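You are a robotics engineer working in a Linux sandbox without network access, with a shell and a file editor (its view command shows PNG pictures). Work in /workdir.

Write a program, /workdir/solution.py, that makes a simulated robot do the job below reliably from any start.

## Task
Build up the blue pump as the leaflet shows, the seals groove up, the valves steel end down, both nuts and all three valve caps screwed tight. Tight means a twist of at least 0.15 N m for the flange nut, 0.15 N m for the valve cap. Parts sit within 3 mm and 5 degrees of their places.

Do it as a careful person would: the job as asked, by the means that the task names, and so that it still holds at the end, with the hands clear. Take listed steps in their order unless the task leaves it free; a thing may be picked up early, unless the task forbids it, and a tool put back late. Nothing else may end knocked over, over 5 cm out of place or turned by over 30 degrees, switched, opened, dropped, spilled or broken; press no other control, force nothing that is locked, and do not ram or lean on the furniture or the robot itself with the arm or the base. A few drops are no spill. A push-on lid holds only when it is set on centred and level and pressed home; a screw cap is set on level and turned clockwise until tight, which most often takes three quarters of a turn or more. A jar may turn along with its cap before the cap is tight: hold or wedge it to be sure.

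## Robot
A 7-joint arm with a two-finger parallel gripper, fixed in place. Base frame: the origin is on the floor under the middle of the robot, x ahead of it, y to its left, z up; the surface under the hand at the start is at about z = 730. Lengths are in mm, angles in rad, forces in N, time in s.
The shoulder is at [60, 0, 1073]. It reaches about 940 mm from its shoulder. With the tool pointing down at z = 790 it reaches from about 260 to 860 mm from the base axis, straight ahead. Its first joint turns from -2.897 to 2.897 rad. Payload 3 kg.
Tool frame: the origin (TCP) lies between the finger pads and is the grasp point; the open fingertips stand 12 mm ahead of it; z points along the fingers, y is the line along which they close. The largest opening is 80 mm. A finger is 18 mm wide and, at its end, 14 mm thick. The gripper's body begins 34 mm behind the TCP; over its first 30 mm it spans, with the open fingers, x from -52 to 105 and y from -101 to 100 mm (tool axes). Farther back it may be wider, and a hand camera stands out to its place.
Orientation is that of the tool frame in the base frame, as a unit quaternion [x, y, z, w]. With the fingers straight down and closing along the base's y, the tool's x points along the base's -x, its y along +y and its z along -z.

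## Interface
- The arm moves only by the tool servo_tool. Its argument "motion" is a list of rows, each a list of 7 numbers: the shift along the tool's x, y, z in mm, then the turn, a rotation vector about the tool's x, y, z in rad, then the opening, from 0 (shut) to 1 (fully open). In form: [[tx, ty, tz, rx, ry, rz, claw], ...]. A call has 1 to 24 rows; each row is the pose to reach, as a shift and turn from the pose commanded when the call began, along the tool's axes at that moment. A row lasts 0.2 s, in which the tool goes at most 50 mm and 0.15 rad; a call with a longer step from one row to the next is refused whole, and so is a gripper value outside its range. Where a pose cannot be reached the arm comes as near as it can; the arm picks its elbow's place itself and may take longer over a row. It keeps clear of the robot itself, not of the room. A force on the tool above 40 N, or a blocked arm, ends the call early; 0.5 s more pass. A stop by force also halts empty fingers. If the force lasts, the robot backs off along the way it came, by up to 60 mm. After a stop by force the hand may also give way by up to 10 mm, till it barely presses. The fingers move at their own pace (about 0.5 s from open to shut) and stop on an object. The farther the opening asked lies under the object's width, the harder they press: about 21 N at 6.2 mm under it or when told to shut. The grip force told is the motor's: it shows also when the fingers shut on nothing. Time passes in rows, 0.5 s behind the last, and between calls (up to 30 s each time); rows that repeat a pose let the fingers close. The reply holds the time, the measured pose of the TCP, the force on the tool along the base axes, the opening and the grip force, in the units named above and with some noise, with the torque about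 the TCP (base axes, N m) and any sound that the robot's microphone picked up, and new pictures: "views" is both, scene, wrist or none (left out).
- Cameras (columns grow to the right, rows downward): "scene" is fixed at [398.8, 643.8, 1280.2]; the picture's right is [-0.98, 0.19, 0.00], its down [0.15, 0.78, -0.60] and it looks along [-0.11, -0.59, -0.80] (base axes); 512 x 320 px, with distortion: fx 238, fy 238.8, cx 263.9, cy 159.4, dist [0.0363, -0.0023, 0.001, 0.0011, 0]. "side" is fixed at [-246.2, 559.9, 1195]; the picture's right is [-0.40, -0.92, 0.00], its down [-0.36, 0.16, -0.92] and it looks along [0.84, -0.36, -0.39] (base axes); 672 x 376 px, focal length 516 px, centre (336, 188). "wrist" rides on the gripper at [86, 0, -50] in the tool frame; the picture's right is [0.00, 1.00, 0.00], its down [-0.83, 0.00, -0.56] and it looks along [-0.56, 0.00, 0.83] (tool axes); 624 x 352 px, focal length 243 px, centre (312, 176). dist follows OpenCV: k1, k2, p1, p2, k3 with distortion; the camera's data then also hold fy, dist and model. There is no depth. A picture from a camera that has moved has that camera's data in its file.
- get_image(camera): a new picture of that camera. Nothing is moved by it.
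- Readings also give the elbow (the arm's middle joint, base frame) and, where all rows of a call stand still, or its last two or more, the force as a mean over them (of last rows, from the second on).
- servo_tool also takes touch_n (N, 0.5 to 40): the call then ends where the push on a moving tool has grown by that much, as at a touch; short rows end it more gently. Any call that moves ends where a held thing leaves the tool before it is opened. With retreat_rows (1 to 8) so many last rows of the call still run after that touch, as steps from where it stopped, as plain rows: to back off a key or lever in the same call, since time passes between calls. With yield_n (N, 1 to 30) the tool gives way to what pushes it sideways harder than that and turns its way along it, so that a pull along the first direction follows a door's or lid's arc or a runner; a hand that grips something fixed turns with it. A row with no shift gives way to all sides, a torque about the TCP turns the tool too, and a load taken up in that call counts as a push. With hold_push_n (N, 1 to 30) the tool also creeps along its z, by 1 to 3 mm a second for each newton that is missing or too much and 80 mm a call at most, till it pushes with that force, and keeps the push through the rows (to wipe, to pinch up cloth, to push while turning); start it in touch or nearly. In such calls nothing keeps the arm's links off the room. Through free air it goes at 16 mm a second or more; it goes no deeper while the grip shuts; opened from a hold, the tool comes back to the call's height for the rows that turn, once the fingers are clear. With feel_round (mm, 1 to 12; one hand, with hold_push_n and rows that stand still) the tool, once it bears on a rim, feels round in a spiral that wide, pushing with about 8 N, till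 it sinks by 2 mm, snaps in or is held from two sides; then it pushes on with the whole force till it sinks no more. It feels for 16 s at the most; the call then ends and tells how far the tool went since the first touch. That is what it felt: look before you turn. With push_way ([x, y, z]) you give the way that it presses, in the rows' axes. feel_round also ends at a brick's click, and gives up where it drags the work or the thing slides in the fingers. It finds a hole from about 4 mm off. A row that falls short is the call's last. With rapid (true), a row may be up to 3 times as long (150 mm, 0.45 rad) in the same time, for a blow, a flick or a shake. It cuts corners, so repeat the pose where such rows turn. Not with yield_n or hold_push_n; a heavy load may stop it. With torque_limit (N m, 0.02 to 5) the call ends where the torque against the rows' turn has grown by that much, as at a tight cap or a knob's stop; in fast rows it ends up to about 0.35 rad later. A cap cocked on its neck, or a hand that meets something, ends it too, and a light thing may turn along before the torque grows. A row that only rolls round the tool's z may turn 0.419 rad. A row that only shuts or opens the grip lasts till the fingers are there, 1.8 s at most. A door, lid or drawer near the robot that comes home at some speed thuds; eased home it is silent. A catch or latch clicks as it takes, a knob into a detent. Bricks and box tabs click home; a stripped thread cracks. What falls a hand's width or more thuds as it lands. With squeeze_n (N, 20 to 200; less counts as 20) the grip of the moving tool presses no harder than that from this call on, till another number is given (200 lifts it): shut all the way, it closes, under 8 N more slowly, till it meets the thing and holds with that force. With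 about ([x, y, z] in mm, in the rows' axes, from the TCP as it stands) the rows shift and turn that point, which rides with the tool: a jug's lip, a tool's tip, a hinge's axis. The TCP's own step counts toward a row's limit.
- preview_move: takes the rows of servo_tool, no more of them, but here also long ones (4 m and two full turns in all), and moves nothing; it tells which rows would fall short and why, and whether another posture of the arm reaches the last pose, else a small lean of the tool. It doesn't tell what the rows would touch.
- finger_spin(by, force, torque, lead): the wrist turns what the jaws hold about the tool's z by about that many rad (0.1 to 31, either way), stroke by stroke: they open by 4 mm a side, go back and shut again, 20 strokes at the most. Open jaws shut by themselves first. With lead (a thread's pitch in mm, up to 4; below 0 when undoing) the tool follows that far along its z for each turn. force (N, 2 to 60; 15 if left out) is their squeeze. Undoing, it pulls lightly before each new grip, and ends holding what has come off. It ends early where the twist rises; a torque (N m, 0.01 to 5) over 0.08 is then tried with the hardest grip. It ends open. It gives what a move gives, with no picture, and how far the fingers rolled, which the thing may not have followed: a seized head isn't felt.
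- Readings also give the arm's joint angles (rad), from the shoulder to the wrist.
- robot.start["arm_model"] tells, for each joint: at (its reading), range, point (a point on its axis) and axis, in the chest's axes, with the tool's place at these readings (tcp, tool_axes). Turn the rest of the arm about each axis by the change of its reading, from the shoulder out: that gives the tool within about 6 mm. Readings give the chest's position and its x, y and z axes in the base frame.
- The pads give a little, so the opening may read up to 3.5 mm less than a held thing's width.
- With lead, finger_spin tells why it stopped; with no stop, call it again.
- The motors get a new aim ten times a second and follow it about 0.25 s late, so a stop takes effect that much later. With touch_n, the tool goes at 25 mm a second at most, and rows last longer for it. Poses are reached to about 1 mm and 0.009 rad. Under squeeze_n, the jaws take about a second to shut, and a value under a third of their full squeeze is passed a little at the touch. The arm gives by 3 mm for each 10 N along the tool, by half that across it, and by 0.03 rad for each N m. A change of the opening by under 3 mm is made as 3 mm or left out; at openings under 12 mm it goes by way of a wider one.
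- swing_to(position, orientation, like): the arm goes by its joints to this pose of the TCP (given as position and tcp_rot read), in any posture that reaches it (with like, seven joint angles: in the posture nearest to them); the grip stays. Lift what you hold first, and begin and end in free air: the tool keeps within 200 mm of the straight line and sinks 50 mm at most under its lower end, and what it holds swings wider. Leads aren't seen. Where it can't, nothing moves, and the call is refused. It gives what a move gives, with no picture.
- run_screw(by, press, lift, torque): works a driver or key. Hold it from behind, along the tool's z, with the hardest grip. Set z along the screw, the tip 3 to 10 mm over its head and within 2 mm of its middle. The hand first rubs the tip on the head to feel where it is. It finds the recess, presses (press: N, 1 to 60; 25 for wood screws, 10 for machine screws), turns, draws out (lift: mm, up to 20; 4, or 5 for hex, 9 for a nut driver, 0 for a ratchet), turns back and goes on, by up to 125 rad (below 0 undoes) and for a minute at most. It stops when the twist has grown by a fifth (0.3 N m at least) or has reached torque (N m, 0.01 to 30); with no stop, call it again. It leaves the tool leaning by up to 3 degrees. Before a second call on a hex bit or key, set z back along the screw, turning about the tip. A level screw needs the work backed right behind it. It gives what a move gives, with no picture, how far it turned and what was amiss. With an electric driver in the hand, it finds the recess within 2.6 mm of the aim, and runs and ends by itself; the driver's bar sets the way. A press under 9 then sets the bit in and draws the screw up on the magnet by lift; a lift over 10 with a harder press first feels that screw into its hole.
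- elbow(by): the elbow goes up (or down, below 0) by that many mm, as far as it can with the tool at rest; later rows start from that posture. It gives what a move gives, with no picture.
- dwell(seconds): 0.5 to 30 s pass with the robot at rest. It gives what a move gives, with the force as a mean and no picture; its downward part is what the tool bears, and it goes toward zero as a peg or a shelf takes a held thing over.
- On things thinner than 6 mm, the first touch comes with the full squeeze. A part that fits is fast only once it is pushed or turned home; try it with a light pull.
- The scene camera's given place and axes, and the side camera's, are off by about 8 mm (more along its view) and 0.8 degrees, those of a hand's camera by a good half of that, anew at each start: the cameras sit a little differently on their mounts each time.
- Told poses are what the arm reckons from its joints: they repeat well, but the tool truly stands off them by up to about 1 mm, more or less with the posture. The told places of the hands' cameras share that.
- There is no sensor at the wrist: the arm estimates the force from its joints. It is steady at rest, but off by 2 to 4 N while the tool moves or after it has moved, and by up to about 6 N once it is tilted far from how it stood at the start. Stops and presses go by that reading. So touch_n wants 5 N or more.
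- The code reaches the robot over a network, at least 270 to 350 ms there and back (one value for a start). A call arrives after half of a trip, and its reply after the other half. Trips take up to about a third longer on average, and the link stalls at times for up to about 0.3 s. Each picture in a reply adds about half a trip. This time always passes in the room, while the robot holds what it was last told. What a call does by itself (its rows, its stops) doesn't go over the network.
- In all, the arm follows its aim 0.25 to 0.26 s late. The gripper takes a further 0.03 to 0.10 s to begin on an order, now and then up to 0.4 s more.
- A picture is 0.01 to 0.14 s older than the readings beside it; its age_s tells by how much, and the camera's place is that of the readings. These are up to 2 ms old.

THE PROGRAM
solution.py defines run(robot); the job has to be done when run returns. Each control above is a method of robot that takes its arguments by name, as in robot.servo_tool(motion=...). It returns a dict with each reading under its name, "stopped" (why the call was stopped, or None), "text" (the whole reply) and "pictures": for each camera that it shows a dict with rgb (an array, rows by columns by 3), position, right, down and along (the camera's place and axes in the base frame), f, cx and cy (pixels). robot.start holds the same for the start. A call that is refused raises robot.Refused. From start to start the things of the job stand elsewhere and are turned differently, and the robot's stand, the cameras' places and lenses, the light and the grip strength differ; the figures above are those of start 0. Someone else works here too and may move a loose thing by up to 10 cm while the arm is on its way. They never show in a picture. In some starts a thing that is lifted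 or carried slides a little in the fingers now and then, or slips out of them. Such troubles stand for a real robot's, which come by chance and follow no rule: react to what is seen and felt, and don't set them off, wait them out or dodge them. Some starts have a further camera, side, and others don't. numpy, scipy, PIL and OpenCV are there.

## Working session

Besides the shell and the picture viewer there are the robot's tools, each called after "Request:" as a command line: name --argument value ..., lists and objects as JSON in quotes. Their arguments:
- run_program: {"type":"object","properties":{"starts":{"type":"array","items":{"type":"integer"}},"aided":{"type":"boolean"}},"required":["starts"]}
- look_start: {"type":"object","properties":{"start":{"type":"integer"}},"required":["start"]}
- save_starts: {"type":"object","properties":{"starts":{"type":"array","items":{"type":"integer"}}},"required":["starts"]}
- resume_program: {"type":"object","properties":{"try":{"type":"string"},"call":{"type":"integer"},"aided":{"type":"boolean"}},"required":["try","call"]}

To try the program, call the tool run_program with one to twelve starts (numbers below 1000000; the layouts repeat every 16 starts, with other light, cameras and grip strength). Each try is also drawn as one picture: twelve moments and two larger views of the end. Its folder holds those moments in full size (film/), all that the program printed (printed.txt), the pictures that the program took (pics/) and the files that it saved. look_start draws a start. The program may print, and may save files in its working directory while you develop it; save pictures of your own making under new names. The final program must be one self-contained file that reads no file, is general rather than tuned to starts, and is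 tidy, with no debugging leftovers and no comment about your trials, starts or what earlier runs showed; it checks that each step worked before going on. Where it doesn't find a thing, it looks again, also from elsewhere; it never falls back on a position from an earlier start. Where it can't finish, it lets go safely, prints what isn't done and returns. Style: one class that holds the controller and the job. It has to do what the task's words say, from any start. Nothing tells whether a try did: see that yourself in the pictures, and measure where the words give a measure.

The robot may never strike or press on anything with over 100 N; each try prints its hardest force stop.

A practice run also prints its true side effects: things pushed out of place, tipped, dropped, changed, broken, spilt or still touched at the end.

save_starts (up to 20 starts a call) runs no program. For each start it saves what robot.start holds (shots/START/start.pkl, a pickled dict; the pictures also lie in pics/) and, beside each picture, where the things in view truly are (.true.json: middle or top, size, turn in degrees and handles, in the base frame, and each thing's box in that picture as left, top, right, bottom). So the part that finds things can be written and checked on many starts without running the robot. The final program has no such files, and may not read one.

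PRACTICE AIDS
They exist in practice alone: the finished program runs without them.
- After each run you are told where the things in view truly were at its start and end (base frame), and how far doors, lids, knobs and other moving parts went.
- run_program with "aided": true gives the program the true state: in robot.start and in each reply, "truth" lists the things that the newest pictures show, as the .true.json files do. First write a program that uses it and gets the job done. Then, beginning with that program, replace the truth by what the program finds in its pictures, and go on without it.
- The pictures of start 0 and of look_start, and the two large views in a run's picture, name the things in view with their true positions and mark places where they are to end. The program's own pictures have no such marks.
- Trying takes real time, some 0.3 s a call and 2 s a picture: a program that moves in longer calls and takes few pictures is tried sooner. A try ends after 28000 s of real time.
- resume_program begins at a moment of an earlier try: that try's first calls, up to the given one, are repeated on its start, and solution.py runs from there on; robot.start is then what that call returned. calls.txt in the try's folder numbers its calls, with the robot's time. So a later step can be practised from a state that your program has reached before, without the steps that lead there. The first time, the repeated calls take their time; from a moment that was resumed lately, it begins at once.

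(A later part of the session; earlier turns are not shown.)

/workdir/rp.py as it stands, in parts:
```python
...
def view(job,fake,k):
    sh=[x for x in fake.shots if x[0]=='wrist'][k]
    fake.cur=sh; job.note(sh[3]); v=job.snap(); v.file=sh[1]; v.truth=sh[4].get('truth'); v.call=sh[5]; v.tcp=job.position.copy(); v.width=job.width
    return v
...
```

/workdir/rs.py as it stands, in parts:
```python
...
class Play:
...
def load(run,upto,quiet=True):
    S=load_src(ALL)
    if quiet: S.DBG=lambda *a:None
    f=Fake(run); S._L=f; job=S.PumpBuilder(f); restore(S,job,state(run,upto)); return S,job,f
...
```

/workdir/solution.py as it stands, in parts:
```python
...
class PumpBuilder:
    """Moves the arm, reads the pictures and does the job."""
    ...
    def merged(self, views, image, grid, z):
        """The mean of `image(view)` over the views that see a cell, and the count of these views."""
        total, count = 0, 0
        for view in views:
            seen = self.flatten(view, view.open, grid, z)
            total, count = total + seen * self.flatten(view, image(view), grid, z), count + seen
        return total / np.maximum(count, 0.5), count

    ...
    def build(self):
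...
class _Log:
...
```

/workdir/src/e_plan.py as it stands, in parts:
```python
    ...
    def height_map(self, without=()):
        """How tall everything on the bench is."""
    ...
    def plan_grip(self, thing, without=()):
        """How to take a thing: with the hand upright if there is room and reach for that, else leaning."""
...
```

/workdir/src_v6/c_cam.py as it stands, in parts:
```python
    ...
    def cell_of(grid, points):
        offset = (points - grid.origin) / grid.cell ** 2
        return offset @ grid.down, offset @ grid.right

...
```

```bash
cd /workdir && tail -14 runs/057_start56/out.txt | cut -c1-400; cat rs.py; cat runs/057_start56/printed.txt | tail -5
```

```text
head merits [0.34, 0.2, 0.16, 0.15, 0.14, 0.13, 0.13, 0.12]
head [316.23 345.7  730.     0.     0.     0.42] [0.88, 0.88, 0.3, 0.3, 0.26, 0.28, 0.27, 0.29, 0.42, 0.36]
things cap(678,311) sea(280,242) val(580,372) val(456,195) val(411,254) nut(548,264) nut(579,442) cap(419,163) cap(456,286)1.6 hea(316,346) str(166,591)1.5 str(219,644)1.5 unk(40,385)1.4 unk(530,341)1.4
   travel [ 0.32  0.77 -1.8 ]  [ 0.61  0.09  0.22  2.38 -0.03  0.68  0.07]
head merits [0.63, 0.43, 0.41, 0.41, 0.41, 0.41, 0.4, 0.39]
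head merits [0.37, 0.22, 0.19, 0.16, 0.15, 0.15, 0.14, 0.14]
head [316.21 345.61 730.     0.     0.     0.42] [0.9, 0.9, 0.32, 0.32, 0.33, 0.32, 0.34, 0.28, 0.46, 0.37]
things cap(678,311) sea(280,242) val(580,372) val(456,195) val(411,254) nut(548,264) nut(579,442) cap(419,163) cap(456,286)1.6 hea(316,346) str(166,591)1.5 str(219,644)1.5 unk(367,260)1.4 unk(74,578)1.4 unk(420,829)1.4
   travel [-0.18 -1.13 -1.3 ]  [ 0.62  0.08  0.21  2.38 -0.04  0.68  0.07]
head merits [0.64, 0.42, 0.4, 0.4, 0.39, 0.39, 0.39, 0.38]
head merits [0.36, 0.22, 0.18, 0.17, 0.15, 0.14, 0.14, 0.14]
head [316.29 345.57 730.     0.     0.     0.42] [0.89, 0.89, 0.27, 0.27, 0.27, 0.32, 0.28, 0.32, 0.45, 0.36]
things cap(678,311) sea(280,242) val(580,372) val(456,195) val(411,254) nut(548,264) nut(579,442) cap(419,163) cap(456,286)1.6 hea(316,346) str(166,591)1.5 str(219,644)1.5 unk(367,260)1.4 unk(74,578)1.4 unk(295,428)1.4 unk(293,430)1.4 unk(785,464)1.4
wall 1153.8 cpu 45.37
"""Replays a run's own solution.py on its logged replies up to a call; gives the job's state there."""
from rp import *
class Stop(BaseException): pass
class Play:
    Refused=type('Refused',(Exception,),{})
    def __init__(s,run,upto):
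        s.f=Fake(run); s.start=s.f.start; s.i=0; s.upto=upto; s.files={x[5]:x[1] for x in s.f.shots}
    def __getattr__(s,name):
        def g(**kw):
            if s.i>=s.upto: raise Stop
            s.i+=1; n,k,r=s.f.calls[s.i]; assert n==name,(s.i,n,name)
            if r.get('pictures'):
                r=dict(r); r['pictures']={c:dict(p,rgb=np.array(Image.open(s.files[s.i]).convert('RGB'))) for c,p in r['pictures'].items()}
            return r
        return g
def state(run,upto):
    """plain-data state after call `upto`"""
    cache=f'/workdir/v/st_{os.path.basename(run)}_{upto}.pkl'
    if os.path.exists(cache): return pickle.load(open(cache,'rb'))
    m=types.ModuleType('old'); exec(compile(open(run+'/solution.py').read(),run+'/solution.py','exec'),m.__dict__)
    m._L=m._Log(Play(run,upto)); job=m.PumpBuilder(m._L)
    if hasattr(m,'SETUP'): m.SETUP(job)
    try: (m.DEV(job) if hasattr(m,'DEV') else job.build())
    except Stop: pass
    d={k:v for k,v in vars(job).items() if k not in('robot','to_do')}
    d['done']=17-len(job.to_do) if hasattr(job,'to_do') else 0
    d['things']=[dict(vars(t),kind=t.kind.name) for t in job.things]
    d['held']=job.held and dict(vars(job.held),kind=job.held.kind.name)
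    pickle.dump(d,open(cache,'wb')); return d
def restore(S,job,d):
    K={k.name:k for k in list(vars(S).values())[::-1] if isinstance(k,types.SimpleNamespace) and hasattr(k,'rings')}
    for k,v in d.items():
        if k not in('things','held','done'): setattr(job,k,v)
    job.things=[types.SimpleNamespace(**dict(t,kind=K[t['kind']])) for t in d['things']]
    job.held=d['held'] and types.SimpleNamespace(**dict(d['held'],kind=K[d['held']['kind']]))
    job.to_do=job.to_do[d['done']:]
ALL=['a_head.py','b_arm.py','c_cam.py','d_see.py','e_plan.py','f_job.py']
def load(run,upto,quiet=True):
    S=load_src(ALL)
    if quiet: S.DBG=lambda *a:None
    f=Fake(run); S._L=f; job=S.PumpBuilder(f); restore(S,job,state(run,upto)); return S,job,f
def views(job,f,a,b):
    W=[x for x in f.shots if x[0]=='wrist']; return [view(job,f,k) for k,x in enumerate(W) if a<=x[5]<=b]
Stopped, since no seal could be picked up. Not fitted: 1 x seal, 1 x head, 2 x nut, 3 x valve, 3 x cap.
```

```bash
cd /workdir && sed -n 60,190p src/f_job.py
```

```text
        upright, where it moves the hand least. If no swing is allowed, the work goes on in the posture as it is."""
        way = bearing(self.pump)
        orientation = Rotation.from_matrix(tool_axes(way + 0.79)).as_quat().tolist()
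        DBG('straighten', len(_L.calls), np.array(self.joints))
        self.cross(at_height(SHOULDER + 515 * heading(way), 1000), way + 0.79, LEVEL)
        for out, z, shoulder in ((515, 950, 0.1), (440, 1000, -0.2), (540, 960, 0.15), (470, 950, -0.1)):
            with contextlib.suppress(self.robot.Refused):
                self.note(self.robot.swing_to(position=at_height(SHOULDER + out * heading(way), z).tolist(),
                                              orientation=orientation, like=[way, shoulder, 0, 2.3, 0, 0.8, -0.79]))
            DBG('   ->', np.array(self.joints), self.position, self.stopped[:60], self.width)
            if abs(self.joints[2]) < 0.5 and abs(self.joints[4]) < 1:
                return

    def travel(self, position, yaw, lean=LEVEL):
        """Rises, crosses over and comes down to the pose. Tells whether it got there. The arm is straightened on
        the way where its elbow has wandered aside or its wrist has flipped over."""
        if abs(self.joints[2]) > (1.6 if self.held else 0.9) or abs(self.joints[4]) > 2.4:
            self.straighten()
        above = False
        for _ in range(8 if self.held else 0):
            above = self.carry(position, yaw, lean)
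            if not ('left the tool' in self.stopped and self.presses_on(self.held.kind)):
                break
        if not (above or self.cross(position, yaw, lean)):
            self.straighten()
            self.cross(position, yaw, lean)
        if self.position[2] > position[2] + 2 and math.dist(self.position[:2], position[:2]) < 20:
            self.go(position, yaw, lean, 25)
        DBG('   travel', self.position - position, self.stopped[:60], np.array(self.joints))
        return math.dist(self.position, position) < 6

    def survey(self, views=()):
        """Looks over the whole bench, from other places each time, and lists what lies on it."""
        self.travel(self.on_bench(-50, 0, 930), self.back)
        self.opening = 0.0
        views, shift = list(views), (0, 35, -35)[self.surveys % 3]
        self.surveys += 1
        for across, turned, pitch, way in ((-130, 0, 0.3, 1), (-10, 0, 0.3, -1),
                                           (-40, math.pi, 0.3, 1), (80, math.pi, 0.45, -1)):
            if across == -40:
                self.go(self.on_bench(0, -60, 930), self.back + math.pi / 2)
            for along in (-150, 20, 190)[::way]:
                views.append(self.look_from(self.on_bench(across, along + shift, 930), self.back + turned, pitch))
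        self.read_bench(views)
        strangers = [thing for thing in self.things if not thing.kind.grip_width]
        strangers.sort(key=lambda thing: sum(math.dist(thing.place, place) < 10 for place in self.passed_over))
        for thing in strangers[:4]:
            if any(self.lacking(kind) > 0 for kind in SMALL):
                self.inspect(thing)

    def inspect(self, thing):
        """Looks at an unknown thing from near by, from four sides, and lists it as a part if it is one that lacks."""
        views = []
        for way in self.back + np.arange(-1, 3) * math.pi / 2:
            pose = self.choose([(thing.place + z * UP, way + turned, pitched(pitch), z / 8 + 5 * (abs(turned) + pitch))
                                for z in (45, 70, 100, 145) for turned in (0, -0.4, 0.4) for pitch in (0, 0.3)], 70)
            if pose:
                self.opening = pose.opening
                self.travel(pose.position, pose.yaw, pose.lean)
                views.append(self.snap())
                self.uncover(views[-1])
        part = views and self.recognise(views, thing.place)
        DBG('inspect', len(_L.calls), thing.place[:2], len(views), part and (part.kind.name, round(part.kind.tilt, 2), part.place[:2], round(part.yaw, 2), round(part.score, 2)), part and TR(part.kind, part.place))
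        if part and self.lacking(part.kind.upright) > 0 and not any(
                other.kind.grip_width and math.dist(other.place, part.place) < 10 for other in self.things):
            thing.kind, thing.place, thing.yaw = part.kind, part.place, part.yaw
        else:
            self.passed_over.append(thing.place)

    def refind(self, thing):
        """Takes a close look at a thing and corrects its place. Tells whether it is still there."""
        views = [self.snap()]
        if thing.kind.big:
            edges, least = ((lying_edges, 0.3) if thing.kind is LYING_HEAD else
                            (head_edges if thing.kind is HEAD else flipped_edges, 0.42))
            pose, share = self.fit(views, edges, [*thing.place, 0, 0, thing.yaw], [4, 4, 0, 0, 0, 0.04],
                                   (9, 6, 4, 3, 2))
            place, yaw, there = pose[:3], pose[5], share > least
            DBG('  refind head', (place - thing.place)[:2], 'str 1 share', share, TR(thing.kind, place), 'est', place[:2])
        else:
            place, yaw, strength, share = self.pin(views, thing.kind, thing.place, 5)
            there = strength > 0.47 and share > 0.3
            DBG('  refind', thing.kind.name, (place - thing.place)[:2], 'str', strength, 'share', share, TR(thing.kind, place), 'est', place[:2])
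        if there:
            thing.place, thing.yaw = place, yaw
        return there

    def shut_on(self, kind):
        """Closes the jaws: softly on a seal, which has to stay round, and step by step on the heavy head.
        Tells whether they hold such a part."""
        soft = kind.name == SEAL.name
        gaps = (4, 0, 0) if soft else (6, 2.5, -1, -80) if kind.big else (6, -80)
        for _ in range(3):
            for gap in gaps:
                self.opening = max(0, kind.grip_width + gap)
                self.stay(5 if soft else 2)
            went_wrong = self.width <= kind.grip_width - 0.25 if soft else self.stopped
            if not went_wrong:
                break
            DBG('  regrip', self.width, self.stopped[:60])
        return self.holds(kind)

    def presses_on(self, kind):
        """Whether the jaws press on something. The soft grip on a seal reads unsteadily, so it is read again."""
        if kind.name != SEAL.name:
            return self.width > 3 and self.squeeze > 10
        for _ in range(5):
            if self.squeeze > 0.35:
                return True
            self.stay(1)
        return False

    def holds(self, kind):
        """Whether the jaws hold such a part the way they should."""
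        return self.presses_on(kind) and -2 < self.width - kind.grip_width < 5

    def still_held(self):
        """Whether the part is still in the jaws, even if it has turned in them."""
        if self.held and not self.presses_on(self.held.kind):
            self.held = None
        return bool(self.held)

    def pick(self, thing, grip):
        """Takes a thing off the bench. Tells whether it is in the jaws."""
        kind, rise = thing.kind, grip.position - thing.place
        DBG('pick', len(_L.calls), kind.name, thing.place[:2], 'yaw', grip.yaw, grip.lean, grip.worth)
        self.opening = grip.opening
        if self.travel(grip.position + 50 * UP, grip.yaw, grip.lean) and (kind.tilt or self.refind(thing)):
            self.settle(thing.place + rise + 50 * UP, grip.yaw, grip.lean)
            self.to_height(BENCH + kind.height + 22, 12, touch_n=10)
            for _ in range(2):
```

```bash
cd /workdir && cat > t45.py <<'E'
from rs import *
S,job,f=load('runs/057_start56',455)
print(job.pump,job.back)
for t in job.things: print(t.kind.name,np.round(t.place),round(t.yaw,2),t.kind.tilt)
seal=[t for t in job.things if t.kind is S.SEAL][0]
print('grip',job.plan_grip(seal))
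for o in job.things:
    if o is not seal and math.dist(o.place,seal.place)<200:
        print(o.kind.name,np.round(o.place),'after',job.plan_grip(seal,[o]),'own',job.plan_grip(o))
h=job.height_map()
im=np.uint8(np.clip(h*2,0,255)); im=cv2.cvtColor(im,cv2.COLOR_GRAY2BGR)
c=np.round(job.cell_of(job.bench,seal.place)).astype(int); cv2.circle(im,(int(c[1]),int(c[0])),3,(0,0,255),-1)
cv2.imwrite('v/h56.png',cv2.resize(im,None,fx=2,fy=2,interpolation=cv2.INTER_NEAREST))
E
python3 t45.py; grep -n "things" runs/050_start56/out.txt | head -3 | cut -c1-500;  grep -n "things" runs/057_start56/out.txt | head -3 | cut -c1-500; grep -n "^pick" runs/050_start56/out.txt | head -14
```

```text
[434.78 407.24 730.  ] 0.787155363597186
cap [678. 311. 730.] 0.04 0.0
seal [280. 242. 730.] 0.0 0.0
valve [580. 372. 730.] 0.0 0.0
valve [456. 195. 730.] 0.0 0.0
valve [411. 254. 730.] 0.0 0.0
nut [548. 264. 730.] 0.69 0.0
nut [579. 442. 730.] -0.01 0.0
cap [419. 163. 730.] -0.04 0.0
cap [456. 286. 730.] 0.16 0.0
head [316. 346. 730.] 0.42 0.0
stray jet [166. 591. 730.] 0 0.0
stray jet [219. 644. 730.] 0 0.0
unknown thing [367. 260. 730.] 0.0 0.0
unknown thing [ 74. 578. 730.] 0.0 0.0
unknown thing [420. 831. 730.] 0.0 0.0
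grip None
8:things hea(316,346) dow(378,601) val(456,195) dow(473,532) sea(412,541) sea(540,494) sea(280,242) val(580,372) val(411,254) cap(678,311) cap(419,163) ret(108,494) nut(549,264) nut(579,442) ret(295,559) ret(178,464) cap(457,286)1.6 str(166,591)1.5 str(219,644)1.5 unk(407,779)1.4 unk(783,456)1.4
52:things val(456,195) sea(412,541) sea(540,494) sea(280,242) val(580,372) val(411,254) cap(678,311) cap(419,163) nut(549,264) nut(579,442) ret(295,559) ret(178,464) cap(457,286)1.6 hea(316,346) unk(108,495) str(166,591)1.5 str(219,644)1.5 unk(36,381)1.4 unk(530,341)1.4 unk(392,764)1.4 unk(417,789)1.4
140:things val(456,195) sea(280,242) val(580,372) val(411,254) cap(678,311) cap(419,163) nut(549,264) nut(579,442) cap(457,286)1.6 hea(316,346) str(166,591)1.5 str(219,644)1.5 unk(367,260)1.4 unk(74,578)1.4 unk(417,831)1.4
8:things hea(316,346) dow(378,601) dow(473,532) cap(678,311) sea(413,541) sea(280,242) val(580,372) val(456,195) val(411,254) nut(548,264) sea(541,493) ret(108,493) nut(579,442) ret(295,559) cap(419,163) ret(177,464) cap(456,286)1.6 str(166,591)1.5 str(219,644)1.5 unk(784,460)1.4
28:things dow(473,532) cap(678,311) sea(413,541) sea(280,242) val(580,372) val(456,195) val(411,254) nut(548,264) sea(541,493) ret(108,493) nut(579,442) ret(295,559) cap(419,163) ret(177,464) cap(456,286)1.6 hea(316,346) unk(377,600) str(166,591)1.5 str(219,644)1.5 unk(37,385)1.4 unk(36,387)1.4 unk(531,342)1.4
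99:things cap(678,311) sea(413,541) sea(280,242) val(580,372) val(456,195) val(411,254) nut(548,264) sea(541,493) ret(108,493) nut(579,442) cap(419,163) cap(456,286)1.6 hea(316,346) unk(312,556) str(166,591)1.5 str(219,644)1.5 unk(367,260)1.4 unk(74,578)1.4 unk(420,831)1.4
9:pick 59 dowel [378.19 601.01] yaw 1.05 [0. 0. 0.] 12
19:pick 89 dowel [472.96 532.23] yaw 1.22 [0.  0.2 0. ] 11.5
31:pick 118 dowel [533.  182.8] yaw 1.14 [0. 0. 0.] 12
41:pick 144 retainer [108.47 493.51] yaw 2.27 [0. 0. 0.] 12
57:pick 193 retainer [177.61 463.83] yaw 2.09 [0. 0. 0.] 12
67:pick 218 retainer [295.14 558.65] yaw 1.66 [0. 0. 0.] 12
77:pick 242 retainer [108.   495.14] yaw 4.28 [0. 0. 0.] 12
87:pick 265 seal [540.47 493.56] yaw 1.05 [0.  0.1 0. ] 10
98:pick 288 seal [209.6 343.8] yaw 0.79 [0. 0. 0.] 11.5
111:pick 325 seal [412.48 540.98] yaw 0.61 [0.  0.3 0. ] 10
123:pick 344 seal [210.5 343.3] yaw 7.07 [0. 0. 0.] 11.5
161:pick 516 head [316.21 345.67] yaw 1.99 [0 0 0] 12
173:pick 535 seal [280.09 242.48] yaw 4.1 [ 0.  -0.1  0. ] 6
187:pick 559 seal [277.7 515.3] yaw 6.46 [0. 0. 0.] 12Traceback (most recent call last):
  File "/workdir/t45.py", line 8, in <module>
    if o is not seal and math.dist(o.place,seal.place)<200:
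                         ^^^^
NameError: name 'math' is not defined. Did you forget to import 'math'?
```

```bash
cd /workdir && sed -i '1a import math' t45.py && python3 t45.py | tail -12; sed -n 140,190p runs/050_start56/out.txt | cut -c1-250
```

```text
stray jet [166. 591. 730.] 0 0.0
stray jet [219. 644. 730.] 0 0.0
unknown thing [367. 260. 730.] 0.0 0.0
unknown thing [ 74. 578. 730.] 0.0 0.0
unknown thing [420. 831. 730.] 0.0 0.0
grip None
valve [456. 195. 730.] after None own namespace(position=array([456.33 , 195.003, 757.   ]), yaw=np.float64(1.3962634015954636), lean=array([0., 0., 0.]), opening=27.6, merit=np.float64(11.425490701517663), worth=11.5)
valve [411. 254. 730.] after None own namespace(position=array([411.367, 253.915, 757.   ]), yaw=np.float64(0.3490658503988659), lean=array([0., 0., 0.]), opening=27.6, merit=np.float64(10.966649534674852), worth=11.5)
cap [419. 163. 730.] after None own namespace(position=array([419.333, 163.486, 750.   ]), yaw=np.float64(3.8032338200812763), lean=array([0., 0., 0.]), opening=39.2, merit=np.float64(0.6730699229104582), worth=8.5)
cap [456. 286. 730.] after None own namespace(position=array([456.366, 285.711, 753.   ]), yaw=np.float64(1.2038729008306304), lean=array([ 0. , -0.1,  0. ]), opening=39.2, merit=np.float64(0.7946527726981514), worth=8.5)
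head [316. 346. 730.] after None own namespace(position=array([316.236, 345.591, 771.   ]), yaw=np.float64(1.9907492033815992), lean=array([0, 0, 0]), opening=60.2, merit=np.float64(11.866022596693947), worth=12)
unknown thing [367. 260. 730.] after None own None
things val(456,195) sea(280,242) val(580,372) val(411,254) cap(678,311) cap(419,163) nut(549,264) nut(579,442) cap(457,286)1.6 hea(316,346) str(166,591)1.5 str(219,644)1.5 unk(367,260)1.4 unk(74,578)1.4 unk(417,831)1.4
   travel [ 0.34 -0.32  0.  ]  [ 0.9   0.08 -0.07  2.37  0.01  0.69  0.04]
head merits [0.62, 0.41, 0.4, 0.4, 0.39, 0.39, 0.39, 0.38]
head merits [0.35, 0.21, 0.18, 0.17, 0.15, 0.14, 0.14, 0.14]
head [316.25 345.73 730.     0.     0.     0.42] [0.88, 0.87, 0.28, 0.29, 0.32, 0.29, 0.33, 0.29, 0.43, 0.35]
things val(456,195) sea(280,242) val(580,372) val(411,254) cap(678,311) cap(419,163) nut(549,264) nut(579,442) cap(457,286)1.6 hea(316,346) str(166,591)1.5 str(219,644)1.5 unk(407,779)1.4 unk(783,456)1.4
   travel [-0.26  0.78 -0.2 ]  [ 0.87  0.08 -0.04  2.37  0.01  0.68  0.04]
head merits [0.61, 0.42, 0.39, 0.38, 0.38, 0.37, 0.37, 0.37]
head merits [0.34, 0.21, 0.16, 0.15, 0.14, 0.13, 0.13, 0.12]
head [316.31 345.69 730.     0.     0.     0.42] [0.89, 0.89, 0.27, 0.33, 0.28, 0.29, 0.28, 0.28, 0.45, 0.37]
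things val(456,195) sea(280,242) val(580,372) val(411,254) cap(678,311) cap(419,163) nut(549,264) nut(579,442) cap(457,286)1.6 hea(316,346) str(166,591)1.5 str(219,644)1.5 unk(530,341)1.4 unk(393,762)1.4
   travel [0.24 1.58 0.2 ]  [ 0.75  0.08  0.08  2.37 -0.01  0.69  0.07]
head merits [0.62, 0.43, 0.42, 0.41, 0.41, 0.41, 0.41, 0.4]
head merits [0.37, 0.23, 0.19, 0.16, 0.15, 0.14, 0.14, 0.14]
head [316.22 345.73 730.     0.     0.     0.42] [0.88, 0.88, 0.32, 0.28, 0.29, 0.33, 0.27, 0.33, 0.46, 0.37]
things val(456,195) sea(280,242) val(580,372) val(411,254) cap(678,311) cap(419,163) nut(549,264) nut(579,442) cap(457,286)1.6 hea(316,346) str(166,591)1.5 str(219,644)1.5 unk(74,589)1.5 unk(367,260)1.4 unk(417,831)1.4 unk(819,436)1.4 unk(801,455)1.4
   travel [-0.06 -0.52  0.5 ]  [ 0.75  0.08  0.08  2.37 -0.01  0.69  0.04]
head merits [0.63, 0.42, 0.4, 0.4, 0.39, 0.39, 0.39, 0.39]
head merits [0.35, 0.22, 0.18, 0.16, 0.15, 0.14, 0.14, 0.14]
head [316.21 345.67 730.     0.     0.     0.42] [0.88, 0.87, 0.29, 0.29, 0.32, 0.32, 0.31, 0.32, 0.45, 0.36]
things val(456,195) sea(280,242) val(580,372) val(411,254) cap(678,311) cap(419,163) nut(549,264) nut(579,442) cap(457,286)1.6 hea(316,346) str(166,591)1.5 str(219,644)1.5 unk(367,260)1.4 unk(296,427)1.4 unk(295,428)1.4 unk(293,430)1.4 unk(409,781)1.
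pick 516 head [316.21 345.67] yaw 1.99 [0 0 0] 12
   travel [ 0.59 -0.07 -0.4 ]  [ 0.64  0.21  0.26  2.62 -0.16  0.33 -0.95]
  refind head [-0.75  0.06] str 1 share 0.77 None est [315.46 345.73]
  down [-0.66 -0.83  0.1 ] 
  shut [ 0.34 -0.23 -0.3 ] 47.3 23.6 
  inhand shut w 47.3 f 23.6
spots [0]
aside 526 [211.35 387.06 730.  ] 2.36 12
   travel [ 1.05 -0.26  0.3 ]  [ 0.83  0.24  0.31  2.66 -0.28  0.27 -0.96]
  inhand aside w 47.3 f 23.1
   lower 1.9 True [ 1.4 -1.9 -5.3]
   lower 1.6 True [ 0.5 -1.6 -5.2]
pick 535 seal [280.09 242.48] yaw 4.1 [ 0.  -0.1  0. ] 6
   travel [-0.29 -0.08  0.26]  [ 0.8   0.12  0.02  2.87 -0.08  0.25 -3.2 ]
  refind seal [-0.42  0.1 ] str 0.8 share 0.81 None est [279.68 242.58]
  down [ 0.02  0.22 -0.14] 
  !! 542 [279.8, 242.8, 744.3] 25.6 stopped in row 4: the held thing left the tool; the commanded pose is 
  regrip 25.6
  shut [ 0.12  0.22 -0.04] 26.3 1.5 
  inhand shut w 26.3 f 1.5
spots [0]
aside 548 [277.6  515.86 730.  ] 6.37 12
  !! 549 [279.4, 313.7, 904.6] 26.3 stopped in row 9: the held thing left the tool; the commanded pose is 
   travel [0.5  0.74 0.  ]  [ 0.96  0.56  0.19  2.17 -0.47  0.41  1.46]
  inhand aside w 26.3 f 1.3
   lower 0.5 False [ 1.4 -0.6  1.5]
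pick 559 seal [277.7 515.3] yaw 6.46 [0. 0. 0.] 12
   travel [ 0.9 -1.1 -0.4]  [ 0.89  0.53  0.26  2.16 -0.3   0.48  1.2 ]
  refind seal [0.46 0.32] str 0.78 share 0.91 None est [278.16 515.62]
  down [ 0.44 -0.22  0.6 ] 
```

View /workdir/v/h56.png

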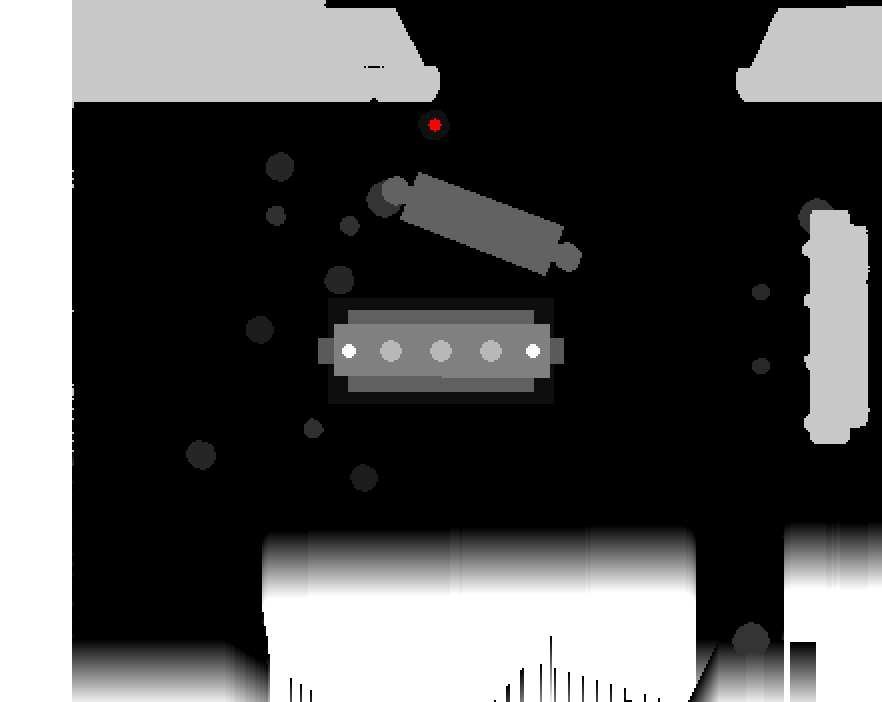

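```bash
cd /workdir && ls runs/057_start56 runs/057_start56/film | head -40; cat src/d_see.py
```

```text
runs/057_start56:
calls.txt
film
film.png
log.pkl
out.txt
pics
printed.txt
solution.py

runs/057_start56/film:
00_0s.png
01_31s.png
02_80s.png
03_121s.png
04_178s.png
05_279s.png
06_388s.png
07_595s.png
08_696s.png
09_817s.png
10_1012s.png
11_1179s.png
    # ---------------------------------------------------------------- bench

    @staticmethod
    def tones(view):
        """Lightness, greenness and warmth of each pixel."""
        red, green, blue = cv2.split(np.log(cv2.GaussianBlur(view.rgb.astype(np.float32), (0, 0), 0.7) + 6))
        return cv2.merge([(red + green + blue) / 3, green - (red + blue) / 2, red - blue])

    def learn_mat(self, views):
        """Takes the mat's colour from round the pump."""
        grid = self.grid(self.pump, 150, 220, 4.0)
        tones = np.concatenate([self.flatten(view, self.tones(view), grid, BENCH)
                                [self.flatten(view, view.clear, grid, BENCH) > 0] for view in views])
        self.mat = np.median(tones[tones[:, 1] > 0.06], 0)

    def contrast(self, view):
        """Gives the view `tone`, the colour against that of the mat near by, and `solid`: 1 where it is no mat."""
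        if hasattr(view, 'solid'):
            return
        tones = self.tones(view)
        greenish = (abs(tones[..., 1] - self.mat[1] - 0.02) < 0.08) & (abs(tones[..., 2] - self.mat[2]) < 0.16)
        weight = greenish = cv2.erode(greenish.astype(np.float32), disc(1)) * view.clear
        mat = tones.copy()
        mat[..., 1:] = self.mat[1:]
        for sigma in (16, 9):
            mat = (blur(tones * weight[..., None], sigma) + 0.02 * mat) / (blur(weight, sigma)[..., None] + 0.02)
            unlike = np.linalg.norm((tones - mat) / np.float32([0.33, 0.065, 0.15]), axis=2)
            weight = greenish * cv2.erode((unlike < 1).astype(np.float32), disc(1))
        view.tone, view.solid = tones - mat, ramp(unlike, 0.8, 1.5).astype(np.float32)

    def built_solids(self):
        """The pump as far as it is built."""
        on_top = head_solids(PLATE - BENCH) + [box(14, 105, HEAD_TOP - BENCH, STUD_TOP - BENCH)]
        return pump_solids() + (on_top if self.head_on else [])

    def cover(self, view, solids, place, yaw):
        """Takes what these bodies hide out of the view's `open` area."""
        for solid in solids:
            pixels = self.project(view, at_height(place, BENCH) + solid @ turn(yaw * UP).T)
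            hull = cv2.convexHull(np.round(np.clip(pixels, -9000, 9000)).astype(np.int32))
            cv2.fillConvexPoly(view.open, hull, 0)
            cv2.polylines(view.open, [hull], True, 0, 4)

    def merged(self, views, image, grid, z):
        """The mean of `image(view)` over the views that see a cell, and the count of these views."""
        total, count = 0, 0
        for view in views:
            seen = self.flatten(view, view.open, grid, z)
            total, count = total + seen * self.flatten(view, image(view), grid, z), count + seen
        return total / np.maximum(count, 0.5), count

    def learn_tape(self, views):
        """Finds the yellow lines on the mat."""
        yellow, _ = self.merged(views, lambda view: np.float32(view.tone[..., 2] > 0.4), self.bench, BENCH)
        lines = cv2.morphologyEx(np.uint8(yellow > 0.6), cv2.MORPH_CLOSE, np.ones((25, 1)))
        lines = cv2.morphologyEx(lines, cv2.MORPH_OPEN, np.ones((130, 1)))
        self.tape = cv2.dilate(lines, np.ones((81, 3))).astype(np.float32)

    def uncover(self, view):
        """Gives the view `open`: 1 where it can tell whether something lies on the bench."""
        self.contrast(view)
        view.open = view.clear.astype(np.float32)
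        self.cover(view, self.built_solids(), self.pump, self.back)

    def hide_tape(self, view):
        tape = cv2.warpPerspective(self.tape, self.homography(view, self.bench, BENCH), view.open.shape[::-1])
        view.open[(tape > 0.1) & (view.tone[..., 2] > 0.05) & (view.tone[..., 0] > -0.1)] = 0

    def placements(self, image, pattern):
        """Poses on the bench at which a pattern matches this map, the best first."""
        x, y = np.meshgrid(*[np.arange(-120, 121, self.bench.cell)] * 2, indexing='ij')
        guesses = []
        for turned in np.radians(np.arange(-90, 90, 4)):
            across, along = x * math.cos(turned) + y * math.sin(turned), y * math.cos(turned) - x * math.sin(turned)
            merit = cv2.filter2D(image, -1, np.float32(pattern(across, along)))
            cell = np.unravel_index(merit.argmax(), merit.shape)
            guesses.append((merit[cell], [*self.place_of(self.bench, *cell)[:2], BENCH, 0, 0, self.back + turned]))
        DBG('head merits', [round(float(g[0]), 2) for g in sorted(guesses, reverse=True)[:8]])
        return [np.array(pose) for _, pose in sorted(guesses, reverse=True)[:8]]

    def find_head(self, views):
        """The head, if these views show it standing, upside down or lying on the bench."""
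        pale, _ = self.merged(views, lambda view: np.clip(view.tone[..., 0], -0.5, 0.6) * view.solid
                              - ramp(view.tone[..., 2], 0.25, 0.5), self.bench, BENCH + HEAD_HEIGHT)
        light, _ = self.merged(views, lambda view: np.clip(view.tone[..., 0], -0.5, 1.5),
                               self.bench, BENCH + HEAD_HEIGHT)
        fits = [(*self.fit(views, edges, guess, [5, 5, 0, 0, 0, 0.06], (4, 3, 2)), kind)
                for kind, edges, guesses in ((HEAD, head_edges, self.placements(pale, upright_pattern)),
                                             (FLIPPED_HEAD, flipped_edges, self.placements(light, flipped_pattern)[:2]))
                for guess in guesses]
        pose, share, kind = max(fits, key=lambda fit: fit[1])
        DBG('head', pose, [round(float(fit[1]), 2) for fit in fits])
        if share > 0.48:
            return SimpleNamespace(kind=kind, place=pose[:3], yaw=pose[5])
        solid, _ = self.merged(views, lambda view: 2 * view.solid - 1, self.bench, BENCH + 28)
        fits = [self.fit(views, lying_edges, guess + [*shift * heading(guess[5]), 0, 0, flip], [5, 5, 0, 0, 0, 0.06],
                         (6, 4, 3, 2))
                for guess in self.placements(solid, lying_pattern) for flip in (0, math.pi)
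                for shift in (-6, -3, 0, 3, 6)]
        pose, share = max(fits, key=lambda fit: fit[1])
        DBG('head lying', pose, sorted(round(float(fit[1]), 2) for fit in fits)[::-1][:8])
        return SimpleNamespace(kind=LYING_HEAD, place=pose[:3], yaw=pose[5]) if share > 0.45 else None

    def blobs(self, views, grid):
        """Places where all views agree that something small stands on the mat."""
        solid, count = self.merged(views, lambda view: view.solid, grid, BENCH + 3)
        known = np.float32(count > 0.5)
        solid = ramp(solid, 0.55, 0.9) * known
        reach = np.hypot(*np.meshgrid(*[np.arange(-12, 13) * grid.cell] * 2))
        merit = 0
        for radius in (7.5, 10, 13, 16):
            inner, outer = [cv2.filter2D(solid, -1, np.float32(zone / zone.sum()))
                            / np.maximum(cv2.filter2D(known, -1, np.float32(zone / zone.sum())), 0.4)
                            for zone in (reach < radius, abs(reach - radius - 4.5) < 2.5)]
            merit = np.maximum(merit, inner - 1.2 * outer)
        peaks = (merit > 0.45) & (merit == cv2.dilate(merit, disc(16 / grid.cell)))
        return [self.place_of(grid, *cell) + BENCH * UP for cell in np.argwhere(peaks)]

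    def outline_match(self, views, place, kind):
        """How many square mm of blob an upright part of this kind explains, and where it stands best."""
        grid, play = self.grid(place, 64, 64, 1.0), 6
        rings = np.vstack([arc(place + z * UP, radius + 0.8, 20)[:, :3] for radius, z in kind.rings])
        gain = 0
        for view in views:
            eye = self.camera(view)[0]
            shadow = eye + (rings - eye) * ((eye[2] - BENCH) / (eye[2] - rings[:, 2:]))
            corners = np.stack(self.cell_of(grid, shadow)[::-1], 1) - play
            outline = np.zeros(np.array(grid.shape) - 2 * play, np.uint8)
            cv2.fillConvexPoly(outline, cv2.convexHull(np.int32(corners * 16)), 255, cv2.LINE_8, 4)
            signed = self.flatten(view, (2 * view.solid - 1) * view.open, grid, BENCH)
            gain = gain + cv2.matchTemplate(signed, np.float32(outline) / 255, cv2.TM_CCORR) / len(views)
        row, column = np.unravel_index(gain.argmax(), gain.shape)
        return gain[row, column], place + (row - play) * grid.down + (column - play) * grid.right

    def sample(self, view, image, points):
        pixels = self.project(view, points).astype(np.float32)
        return cv2.remap(image, pixels[None], None, cv2.INTER_LINEAR)[0]

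    def top_tone(self, views, place, kind, radius):
        ring = arc(place + kind.height * UP, radius, 16)[:, :3]
        return np.median([self.sample(view, view.tone, ring).mean(0) for view in views], 0)

    def witnesses(self, views, place):
        """The views that show this place best."""
        ring = np.vstack([arc(place + z * UP, 10, 8)[:, :3] for z in (0, 16)])
        rated = [(np.mean(self.sample(view, view.open, ring)), math.dist(view.eye, place), view) for view in views]
        rated = [(seen - distance / 1000, view) for seen, distance, view in rated
                 if seen > 0.45 and math.dist(view.eye[:2], place[:2]) < 1.5 * (view.eye[2] - BENCH)]
        return [view for _, view in sorted(rated, key=lambda pair: -pair[0])[:8]]

    def edge_strength(self, view, points, tangents):
        """From 0 to 1: how sharply the picture changes across these bits of edge."""
        if not hasattr(view, 'slopes'):
            logs = np.log(cv2.GaussianBlur(view.rgb.astype(np.float32), (0, 0), 0.7) + 8)
            view.slopes = [cv2.Sobel(logs, -1, dx, 1 - dx, scale=0.125) for dx in (1, 0)]
        pixels = self.project(view, points)
        way = self.project(view, points + 0.1 * tangents) - pixels
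        way /= np.linalg.norm(way, axis=-1, keepdims=True) + 1e-9
        gx, gy, clear = [cv2.remap(image, pixels.astype(np.float32), None, cv2.INTER_LINEAR)
                         for image in (*view.slopes, view.clear)]
        across = np.linalg.norm(gx * way[..., 1:] - gy * way[..., :1], axis=-1)
        along = np.linalg.norm(gx * way[..., :1] + gy * way[..., 1:], axis=-1)
        slope = np.maximum(across - along, 0)
        return clear * slope / (slope + 0.08), clear

    def pin(self, views, kind, place, play, model=part_edges, yaws=None):
        """The exact place of a small part that is within `play` of `place`, its yaw, and how well its edges match."""
        steps = np.arange(-play, play + 0.1, 0.5 if play < 6 else 1.0)
        shifts = np.array([(x, y, 0) for x in steps for y in steps])
        ways = 36 if 0 < kind.tilt < math.pi else 6 if kind.flats else 1
        best = -1,
        for yaw in yaws or np.arange(ways) * math.pi / 18:
            axes, total, count = turn(yaw * UP), 0, 1e-6
            for view in views:
                edges = model(kind, (view.eye - place) @ axes)
                strength, clear = self.edge_strength(view, place + shifts[:, None] + edges[:, :3] @ axes.T,
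                                                     edges[:, 3:] @ axes.T)
                total, count = total + strength.sum(1), count + np.maximum(clear.sum(1), len(edges) / 2)
            merit = total / count
            if merit.max() > best[0]:
                best = merit.max(), [*(place + shifts[merit.argmax()]), 0, 0, yaw]
        pose, share = self.fit(views, lambda eye: model(kind, eye), best[1], [1, 1, 0, 0, 0, 0.1 * (ways > 1)],
                               (1.5, 1.5))
        return pose[:3], pose[5], best[0], share

    def marked(self, views, kind, place, yaw):
        """Above 0 where the colours bear out that a part's ends are where this pose has them, below 0 where not."""
        if kind.name not in MARKS:
            return 0.0
        channel, least, *rings = MARKS[kind.name]
        axes, tones = turn(yaw * UP), []
        for radius, z in rings:
            seen = [(view, fallen_edges(kind, (view.eye - place) @ axes, arc((0, 0, z), radius, 32))[:, :3])
                    for view in views]
            tones.append([tone[channel] for view, points in seen if len(points)
                          for tone in self.sample(view, view.tone, place + points @ axes.T)])
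        return np.clip(np.mean(tones[0]) - np.mean(tones[1]) - least, -0.2, 0.2) if all(tones) else 0.0

    def recognise(self, views, place):
        """The part that these close views show at this place, in whatever way it lies. None if it is no part."""
        best = SimpleNamespace(kind=None, score=0.39)
        for kind in (*SMALL, *FALLEN):
            fits = [self.pin(views, kind, place, 10, fallen_edges)]
            if 0 < kind.tilt < math.pi:
                fits.append(self.pin(views, kind, fits[0][0], 2, fallen_edges, [fits[0][1] + math.pi]))
            for spot, yaw, strength, _ in fits:
                ring = arc(spot + kind.middle * UP, 0.7 * kind.upright.radius, 16)[:, :3]
                brass = np.median([self.sample(view, view.tone, ring)[:, 2] for view in views]) > 0.55
                score = strength + 0.3 * self.marked(views, kind, spot, yaw)
                if score > best.score and (brass == (kind.upright is CAP) or kind.upright is RETAINER):
                    best = SimpleNamespace(kind=kind, place=spot, yaw=yaw, score=score)
        return best if best.kind else None

    def identify(self, views, place):
        """What stands at this place, going by its outline, its edges and its colours."""
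        thing = SimpleNamespace(kind=UNKNOWN, place=place, yaw=0.0, score=1.42)
        views = self.witnesses(views, place)
        matches = [(*self.outline_match(views, place, kind), kind)
                   for kind in (DOWEL, RETAINER, SEAL, NUT, VALVE, CAP, JET)] if views else []
        most = max([gain for gain, _, _ in matches] + [100])
        for gain, spot, kind in matches:
            if gain < 0.75 * most:
                continue
            spot, yaw, _, share = self.pin(views[:4], kind, spot, 3) if kind is not JET else (spot, 0, 0, 0.55)
            rim = self.top_tone(views, spot, kind, (kind.rings[-1][0] + kind.bore) / 2)
            looks = np.array([rim[0], rim[2], self.top_tone(views, spot, kind, 2)[0]])
            score = gain / most + share - 2 * abs(looks - np.clip(looks, *kind.looks.T)).sum()
            if score > thing.score:
                thing = SimpleNamespace(kind=kind, place=spot, yaw=yaw, score=score)
        return thing

    @staticmethod
    def side_shadows(big, across, along):
        """The wedges beside the leaflet that it hides from the camera but does not fill."""
        front = across[(big * (across[:, None] > 100)).argmax(0)]
        middle = abs(along) < 100
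        slope, offset = np.polyfit(along[middle], front[middle], 1)
        behind = across[:, None] - slope * along - offset
        off_the_edge = along[abs(front - slope * along - offset) > 5]
        ends = off_the_edge[off_the_edge < 0].max(initial=-999), off_the_edge[off_the_edge > 0].min(initial=999)
        if not 300 < ends[1] - ends[0] < 600:
            return np.zeros(big.shape, bool)
        aside = np.maximum(ends[0] - along - slope * behind, along + slope * behind - ends[1])
        return (aside > 2) & (aside < np.minimum(behind + 8, 70)) & (across[:, None] < 290)

    def map_bench(self, views):
        """Maps the big things round the work: a wall, leaflets that lean back, and low things at the side."""
        solid, count = self.merged(views, lambda view: view.solid, self.bench, BENCH + 3)
        across, along = [(np.arange(size) - size // 2) * self.bench.cell for size in self.bench.shape]
        taken = np.uint8(np.where(count > 0.5, solid > 0.8, across[:, None] > 150))
        big = taken * cv2.dilate(cv2.morphologyEx(taken, cv2.MORPH_OPEN, disc(10)), disc(4))
        heights, upright = np.float32(100 * big), big * ~self.side_shadows(big, across, along)
        rising = 0
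        for row in np.flatnonzero(across > 100):
            heights[row] = rising = upright[row] * (rising + 1.9 * self.bench.cell)
        off_the_bench = (across < 0) & (big[:, abs(along) < 200].mean(1) > 0.8)
        heights[across < across[off_the_bench].max(initial=-999) + 14] = 0
        heights[:, big[abs(across + 50) < 150].mean(0) > 0.95] = 1000
        self.fixed, self.bare = heights, 1 - big

    def missing(self, kind):
        return sum(step.kind is kind for step, _ in self.to_do)

    def lacking(self, kind):
        """How many parts of this kind are still to be fitted but not known to lie on the bench."""
        return self.missing(kind) - sum(thing.kind.name == kind.name for thing in self.things)

    def read_bench(self, views):
        """Lists the loose things that these views show and maps the rest. At first the parts stand as they were
        laid out; what turns up later may have fallen, and counts as unknown till it is seen from near by."""
        for view in views:
            self.uncover(view)
        first = self.tape is None
        if first:
            self.learn_tape(views)
        head = None if self.head_on else self.find_head(views)
        for view in views:
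            self.hide_tape(view)
            if head:
                self.cover(view, solids_of(head.kind), head.place, head.yaw)
        self.map_bench(views)
        known = [thing for thing in self.things if thing.kind.grip_width and not thing.kind.big]
        self.things = known + [head] * bool(head)
        places = [place for place in self.blobs(views, self.bench)
                  if all(math.dist(place, thing.place) > 14 for thing in known)]
        for thing in sorted((self.identify(views, place) for place in places), key=lambda thing: -thing.score):
            if thing.kind is not JET and not (first and self.lacking(thing.kind) > 0):
                thing.kind = UNKNOWN
            if first and not thing.kind.grip_width:
                self.passed_over.append(thing.place)
            self.things.append(thing)
        DBG(THINGS(self))
```

View /workdir/runs/057_start56/film.png

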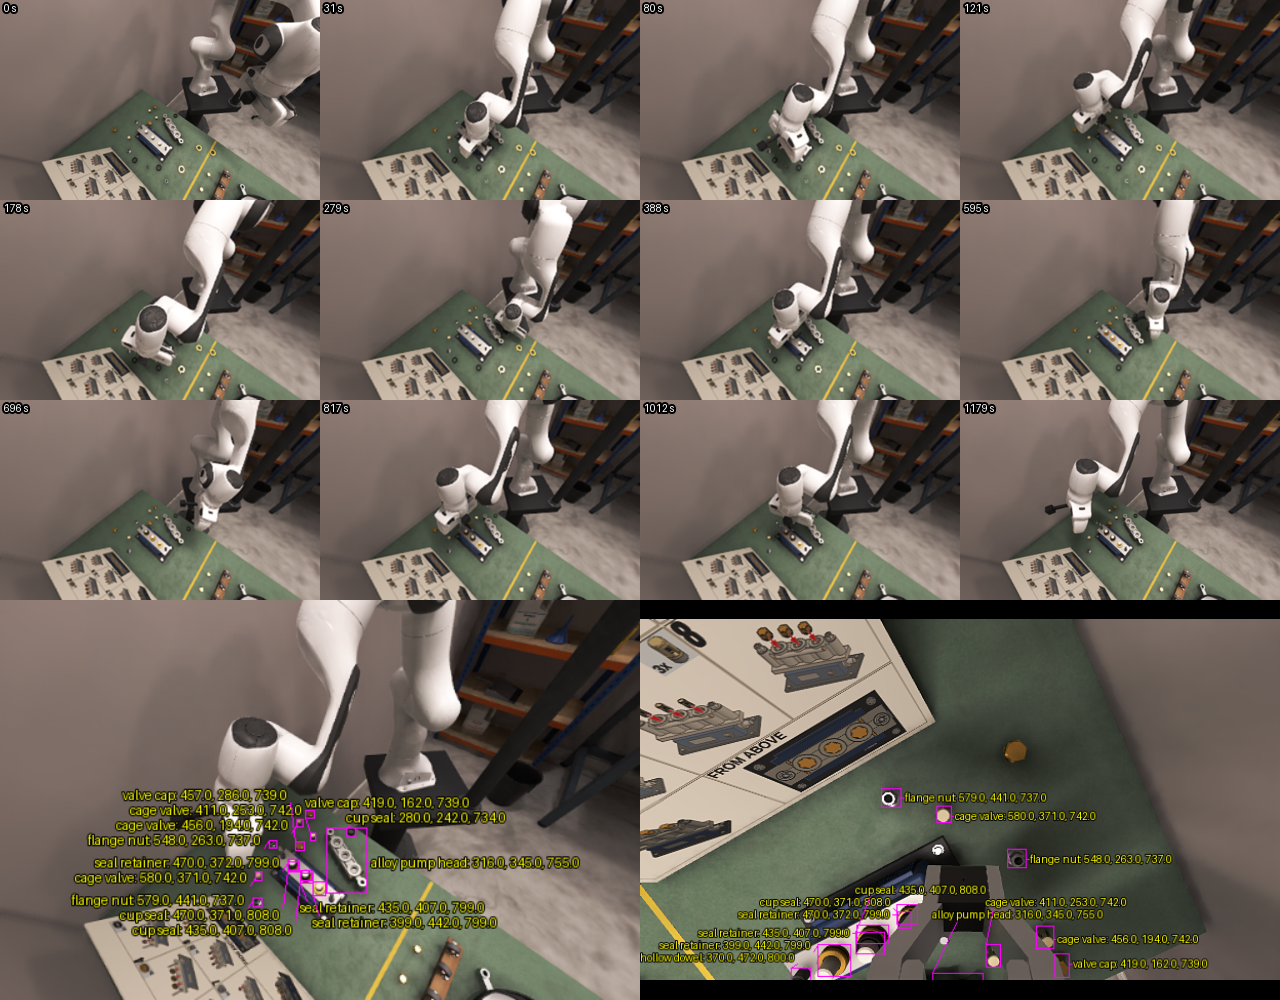

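```bash
cd /workdir && cat rp.py | head -60; ls runs | awk -F_ '{print $1}' | sort | uniq -c | tail -15; ls runs | grep -E "^05[0-7]"
```

```text
"""offline replay helpers"""
import pickle, glob, os, sys, numpy as np, cv2, types
from PIL import Image
np.set_printoptions(precision=3,suppress=True,linewidth=200)
def load_src(files):
    m=types.ModuleType('sol'); src=''.join(open('/workdir/src/'+f).read() for f in files)
    m.DBG=lambda *x: print(*[np.round(v,3) if isinstance(v,(float,np.floating)) else v for v in x])
    m.THINGS=m.TR=m.INHAND=m.FITTED=lambda *a:''
    open('/tmp/sol_cat.py','w').write(src)
    exec(compile(src,'/tmp/sol_cat.py','exec'),m.__dict__); return m
class Fake:
    Refused=Exception
    def __init__(s,run):
        s.calls=pickle.load(open(run+'/log.pkl','rb')); s.start=s.calls[0][2]
        files=sorted((f for f in glob.glob(run+'/pics/*.png') if not os.path.basename(f).startswith('000_')),key=lambda f:int(os.path.basename(f).split('_')[0]))
        s.shots=[]; k=0; last=s.start
        for i,(name,kw,r) in enumerate(s.calls[1:],1):
            if 'position' in r: last=r
            for c,p in (r.get('pictures') or {}).items():
                f=files[k]; k+=1; assert c in f,(c,f)
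                s.shots.append((c,f,p,last,r,i))
    def get_image(s,camera):
        c,f,p,last,r,i=s.cur
        p=dict(p); p['rgb']=np.array(Image.open(f).convert('RGB'))
        return {'pictures':{c:p}}
def view(job,fake,k):
    sh=[x for x in fake.shots if x[0]=='wrist'][k]
    fake.cur=sh; job.note(sh[3]); v=job.snap(); v.file=sh[1]; v.truth=sh[4].get('truth'); v.call=sh[5]; v.tcp=job.position.copy(); v.width=job.width
    return v
def nviews(fake): return len([x for x in fake.shots if x[0]=='wrist'])
      1 043
      4 044
      6 045
      6 046
      8 047
      4 048
      6 049
     10 050
      4 051
     12 052
      1 053
      1 054
      1 055
      1 056
     12 057
050_start54
050_start55
050_start56
050_start58
050_start59
050_start62
050_start69
050_start73
050_start76
050_start77
051_start49
051_start51
051_start57
051_start61
052_start100
052_start102
052_start103
052_start105
052_start108
052_start109
052_start110
052_start111
052_start112
052_start113
052_start114
052_start115
053_start103
054_start103
055_start103
056_start103
057_start100
057_start102
057_start103
057_start105
057_start110
057_start112
057_start113
057_start115
057_start36
057_start56
057_start61
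057_start73
```

```bash
cd /workdir && cat > t46.py <<'E'
# cache the inputs of map_bench for the first two surveys of runs
from rs import *
import math,sys
from multiprocessing import Pool
def one(run):
    out='v/mb_%s.pkl'%os.path.basename(run)
    if os.path.exists(out): return
    m=types.ModuleType('old'); exec(compile(open(run+'/solution.py').read(),run+'/solution.py','exec'),m.__dict__)
    m._L=m._Log(Play(run,10**6)); job=m.PumpBuilder(m._L); m.DBG=lambda *a:None
    got=[]
    orig=m.PumpBuilder.map_bench
    def mb(self,views):
        got.append(self.merged(views, lambda view: view.solid, self.bench, m.BENCH + 3)); orig(self,views)
        got[-1]=(*got[-1],self.fixed.copy())
        if len(got)>=3: raise Stop
    m.PumpBuilder.map_bench=mb
    try: job.build()
    except BaseException as e: pass
    pickle.dump(got,open(out,'wb'))
if __name__=='__main__':
    runs=sorted(glob.glob('runs/05[0127]_start*'))
    with Pool(4) as p: p.map(one,runs,1)
E
nproc; cv2=1 timeout 560 python3 t46.py >/dev/null 2>&1; ls v/mb_* | wc -l
```

```text
2
38
```

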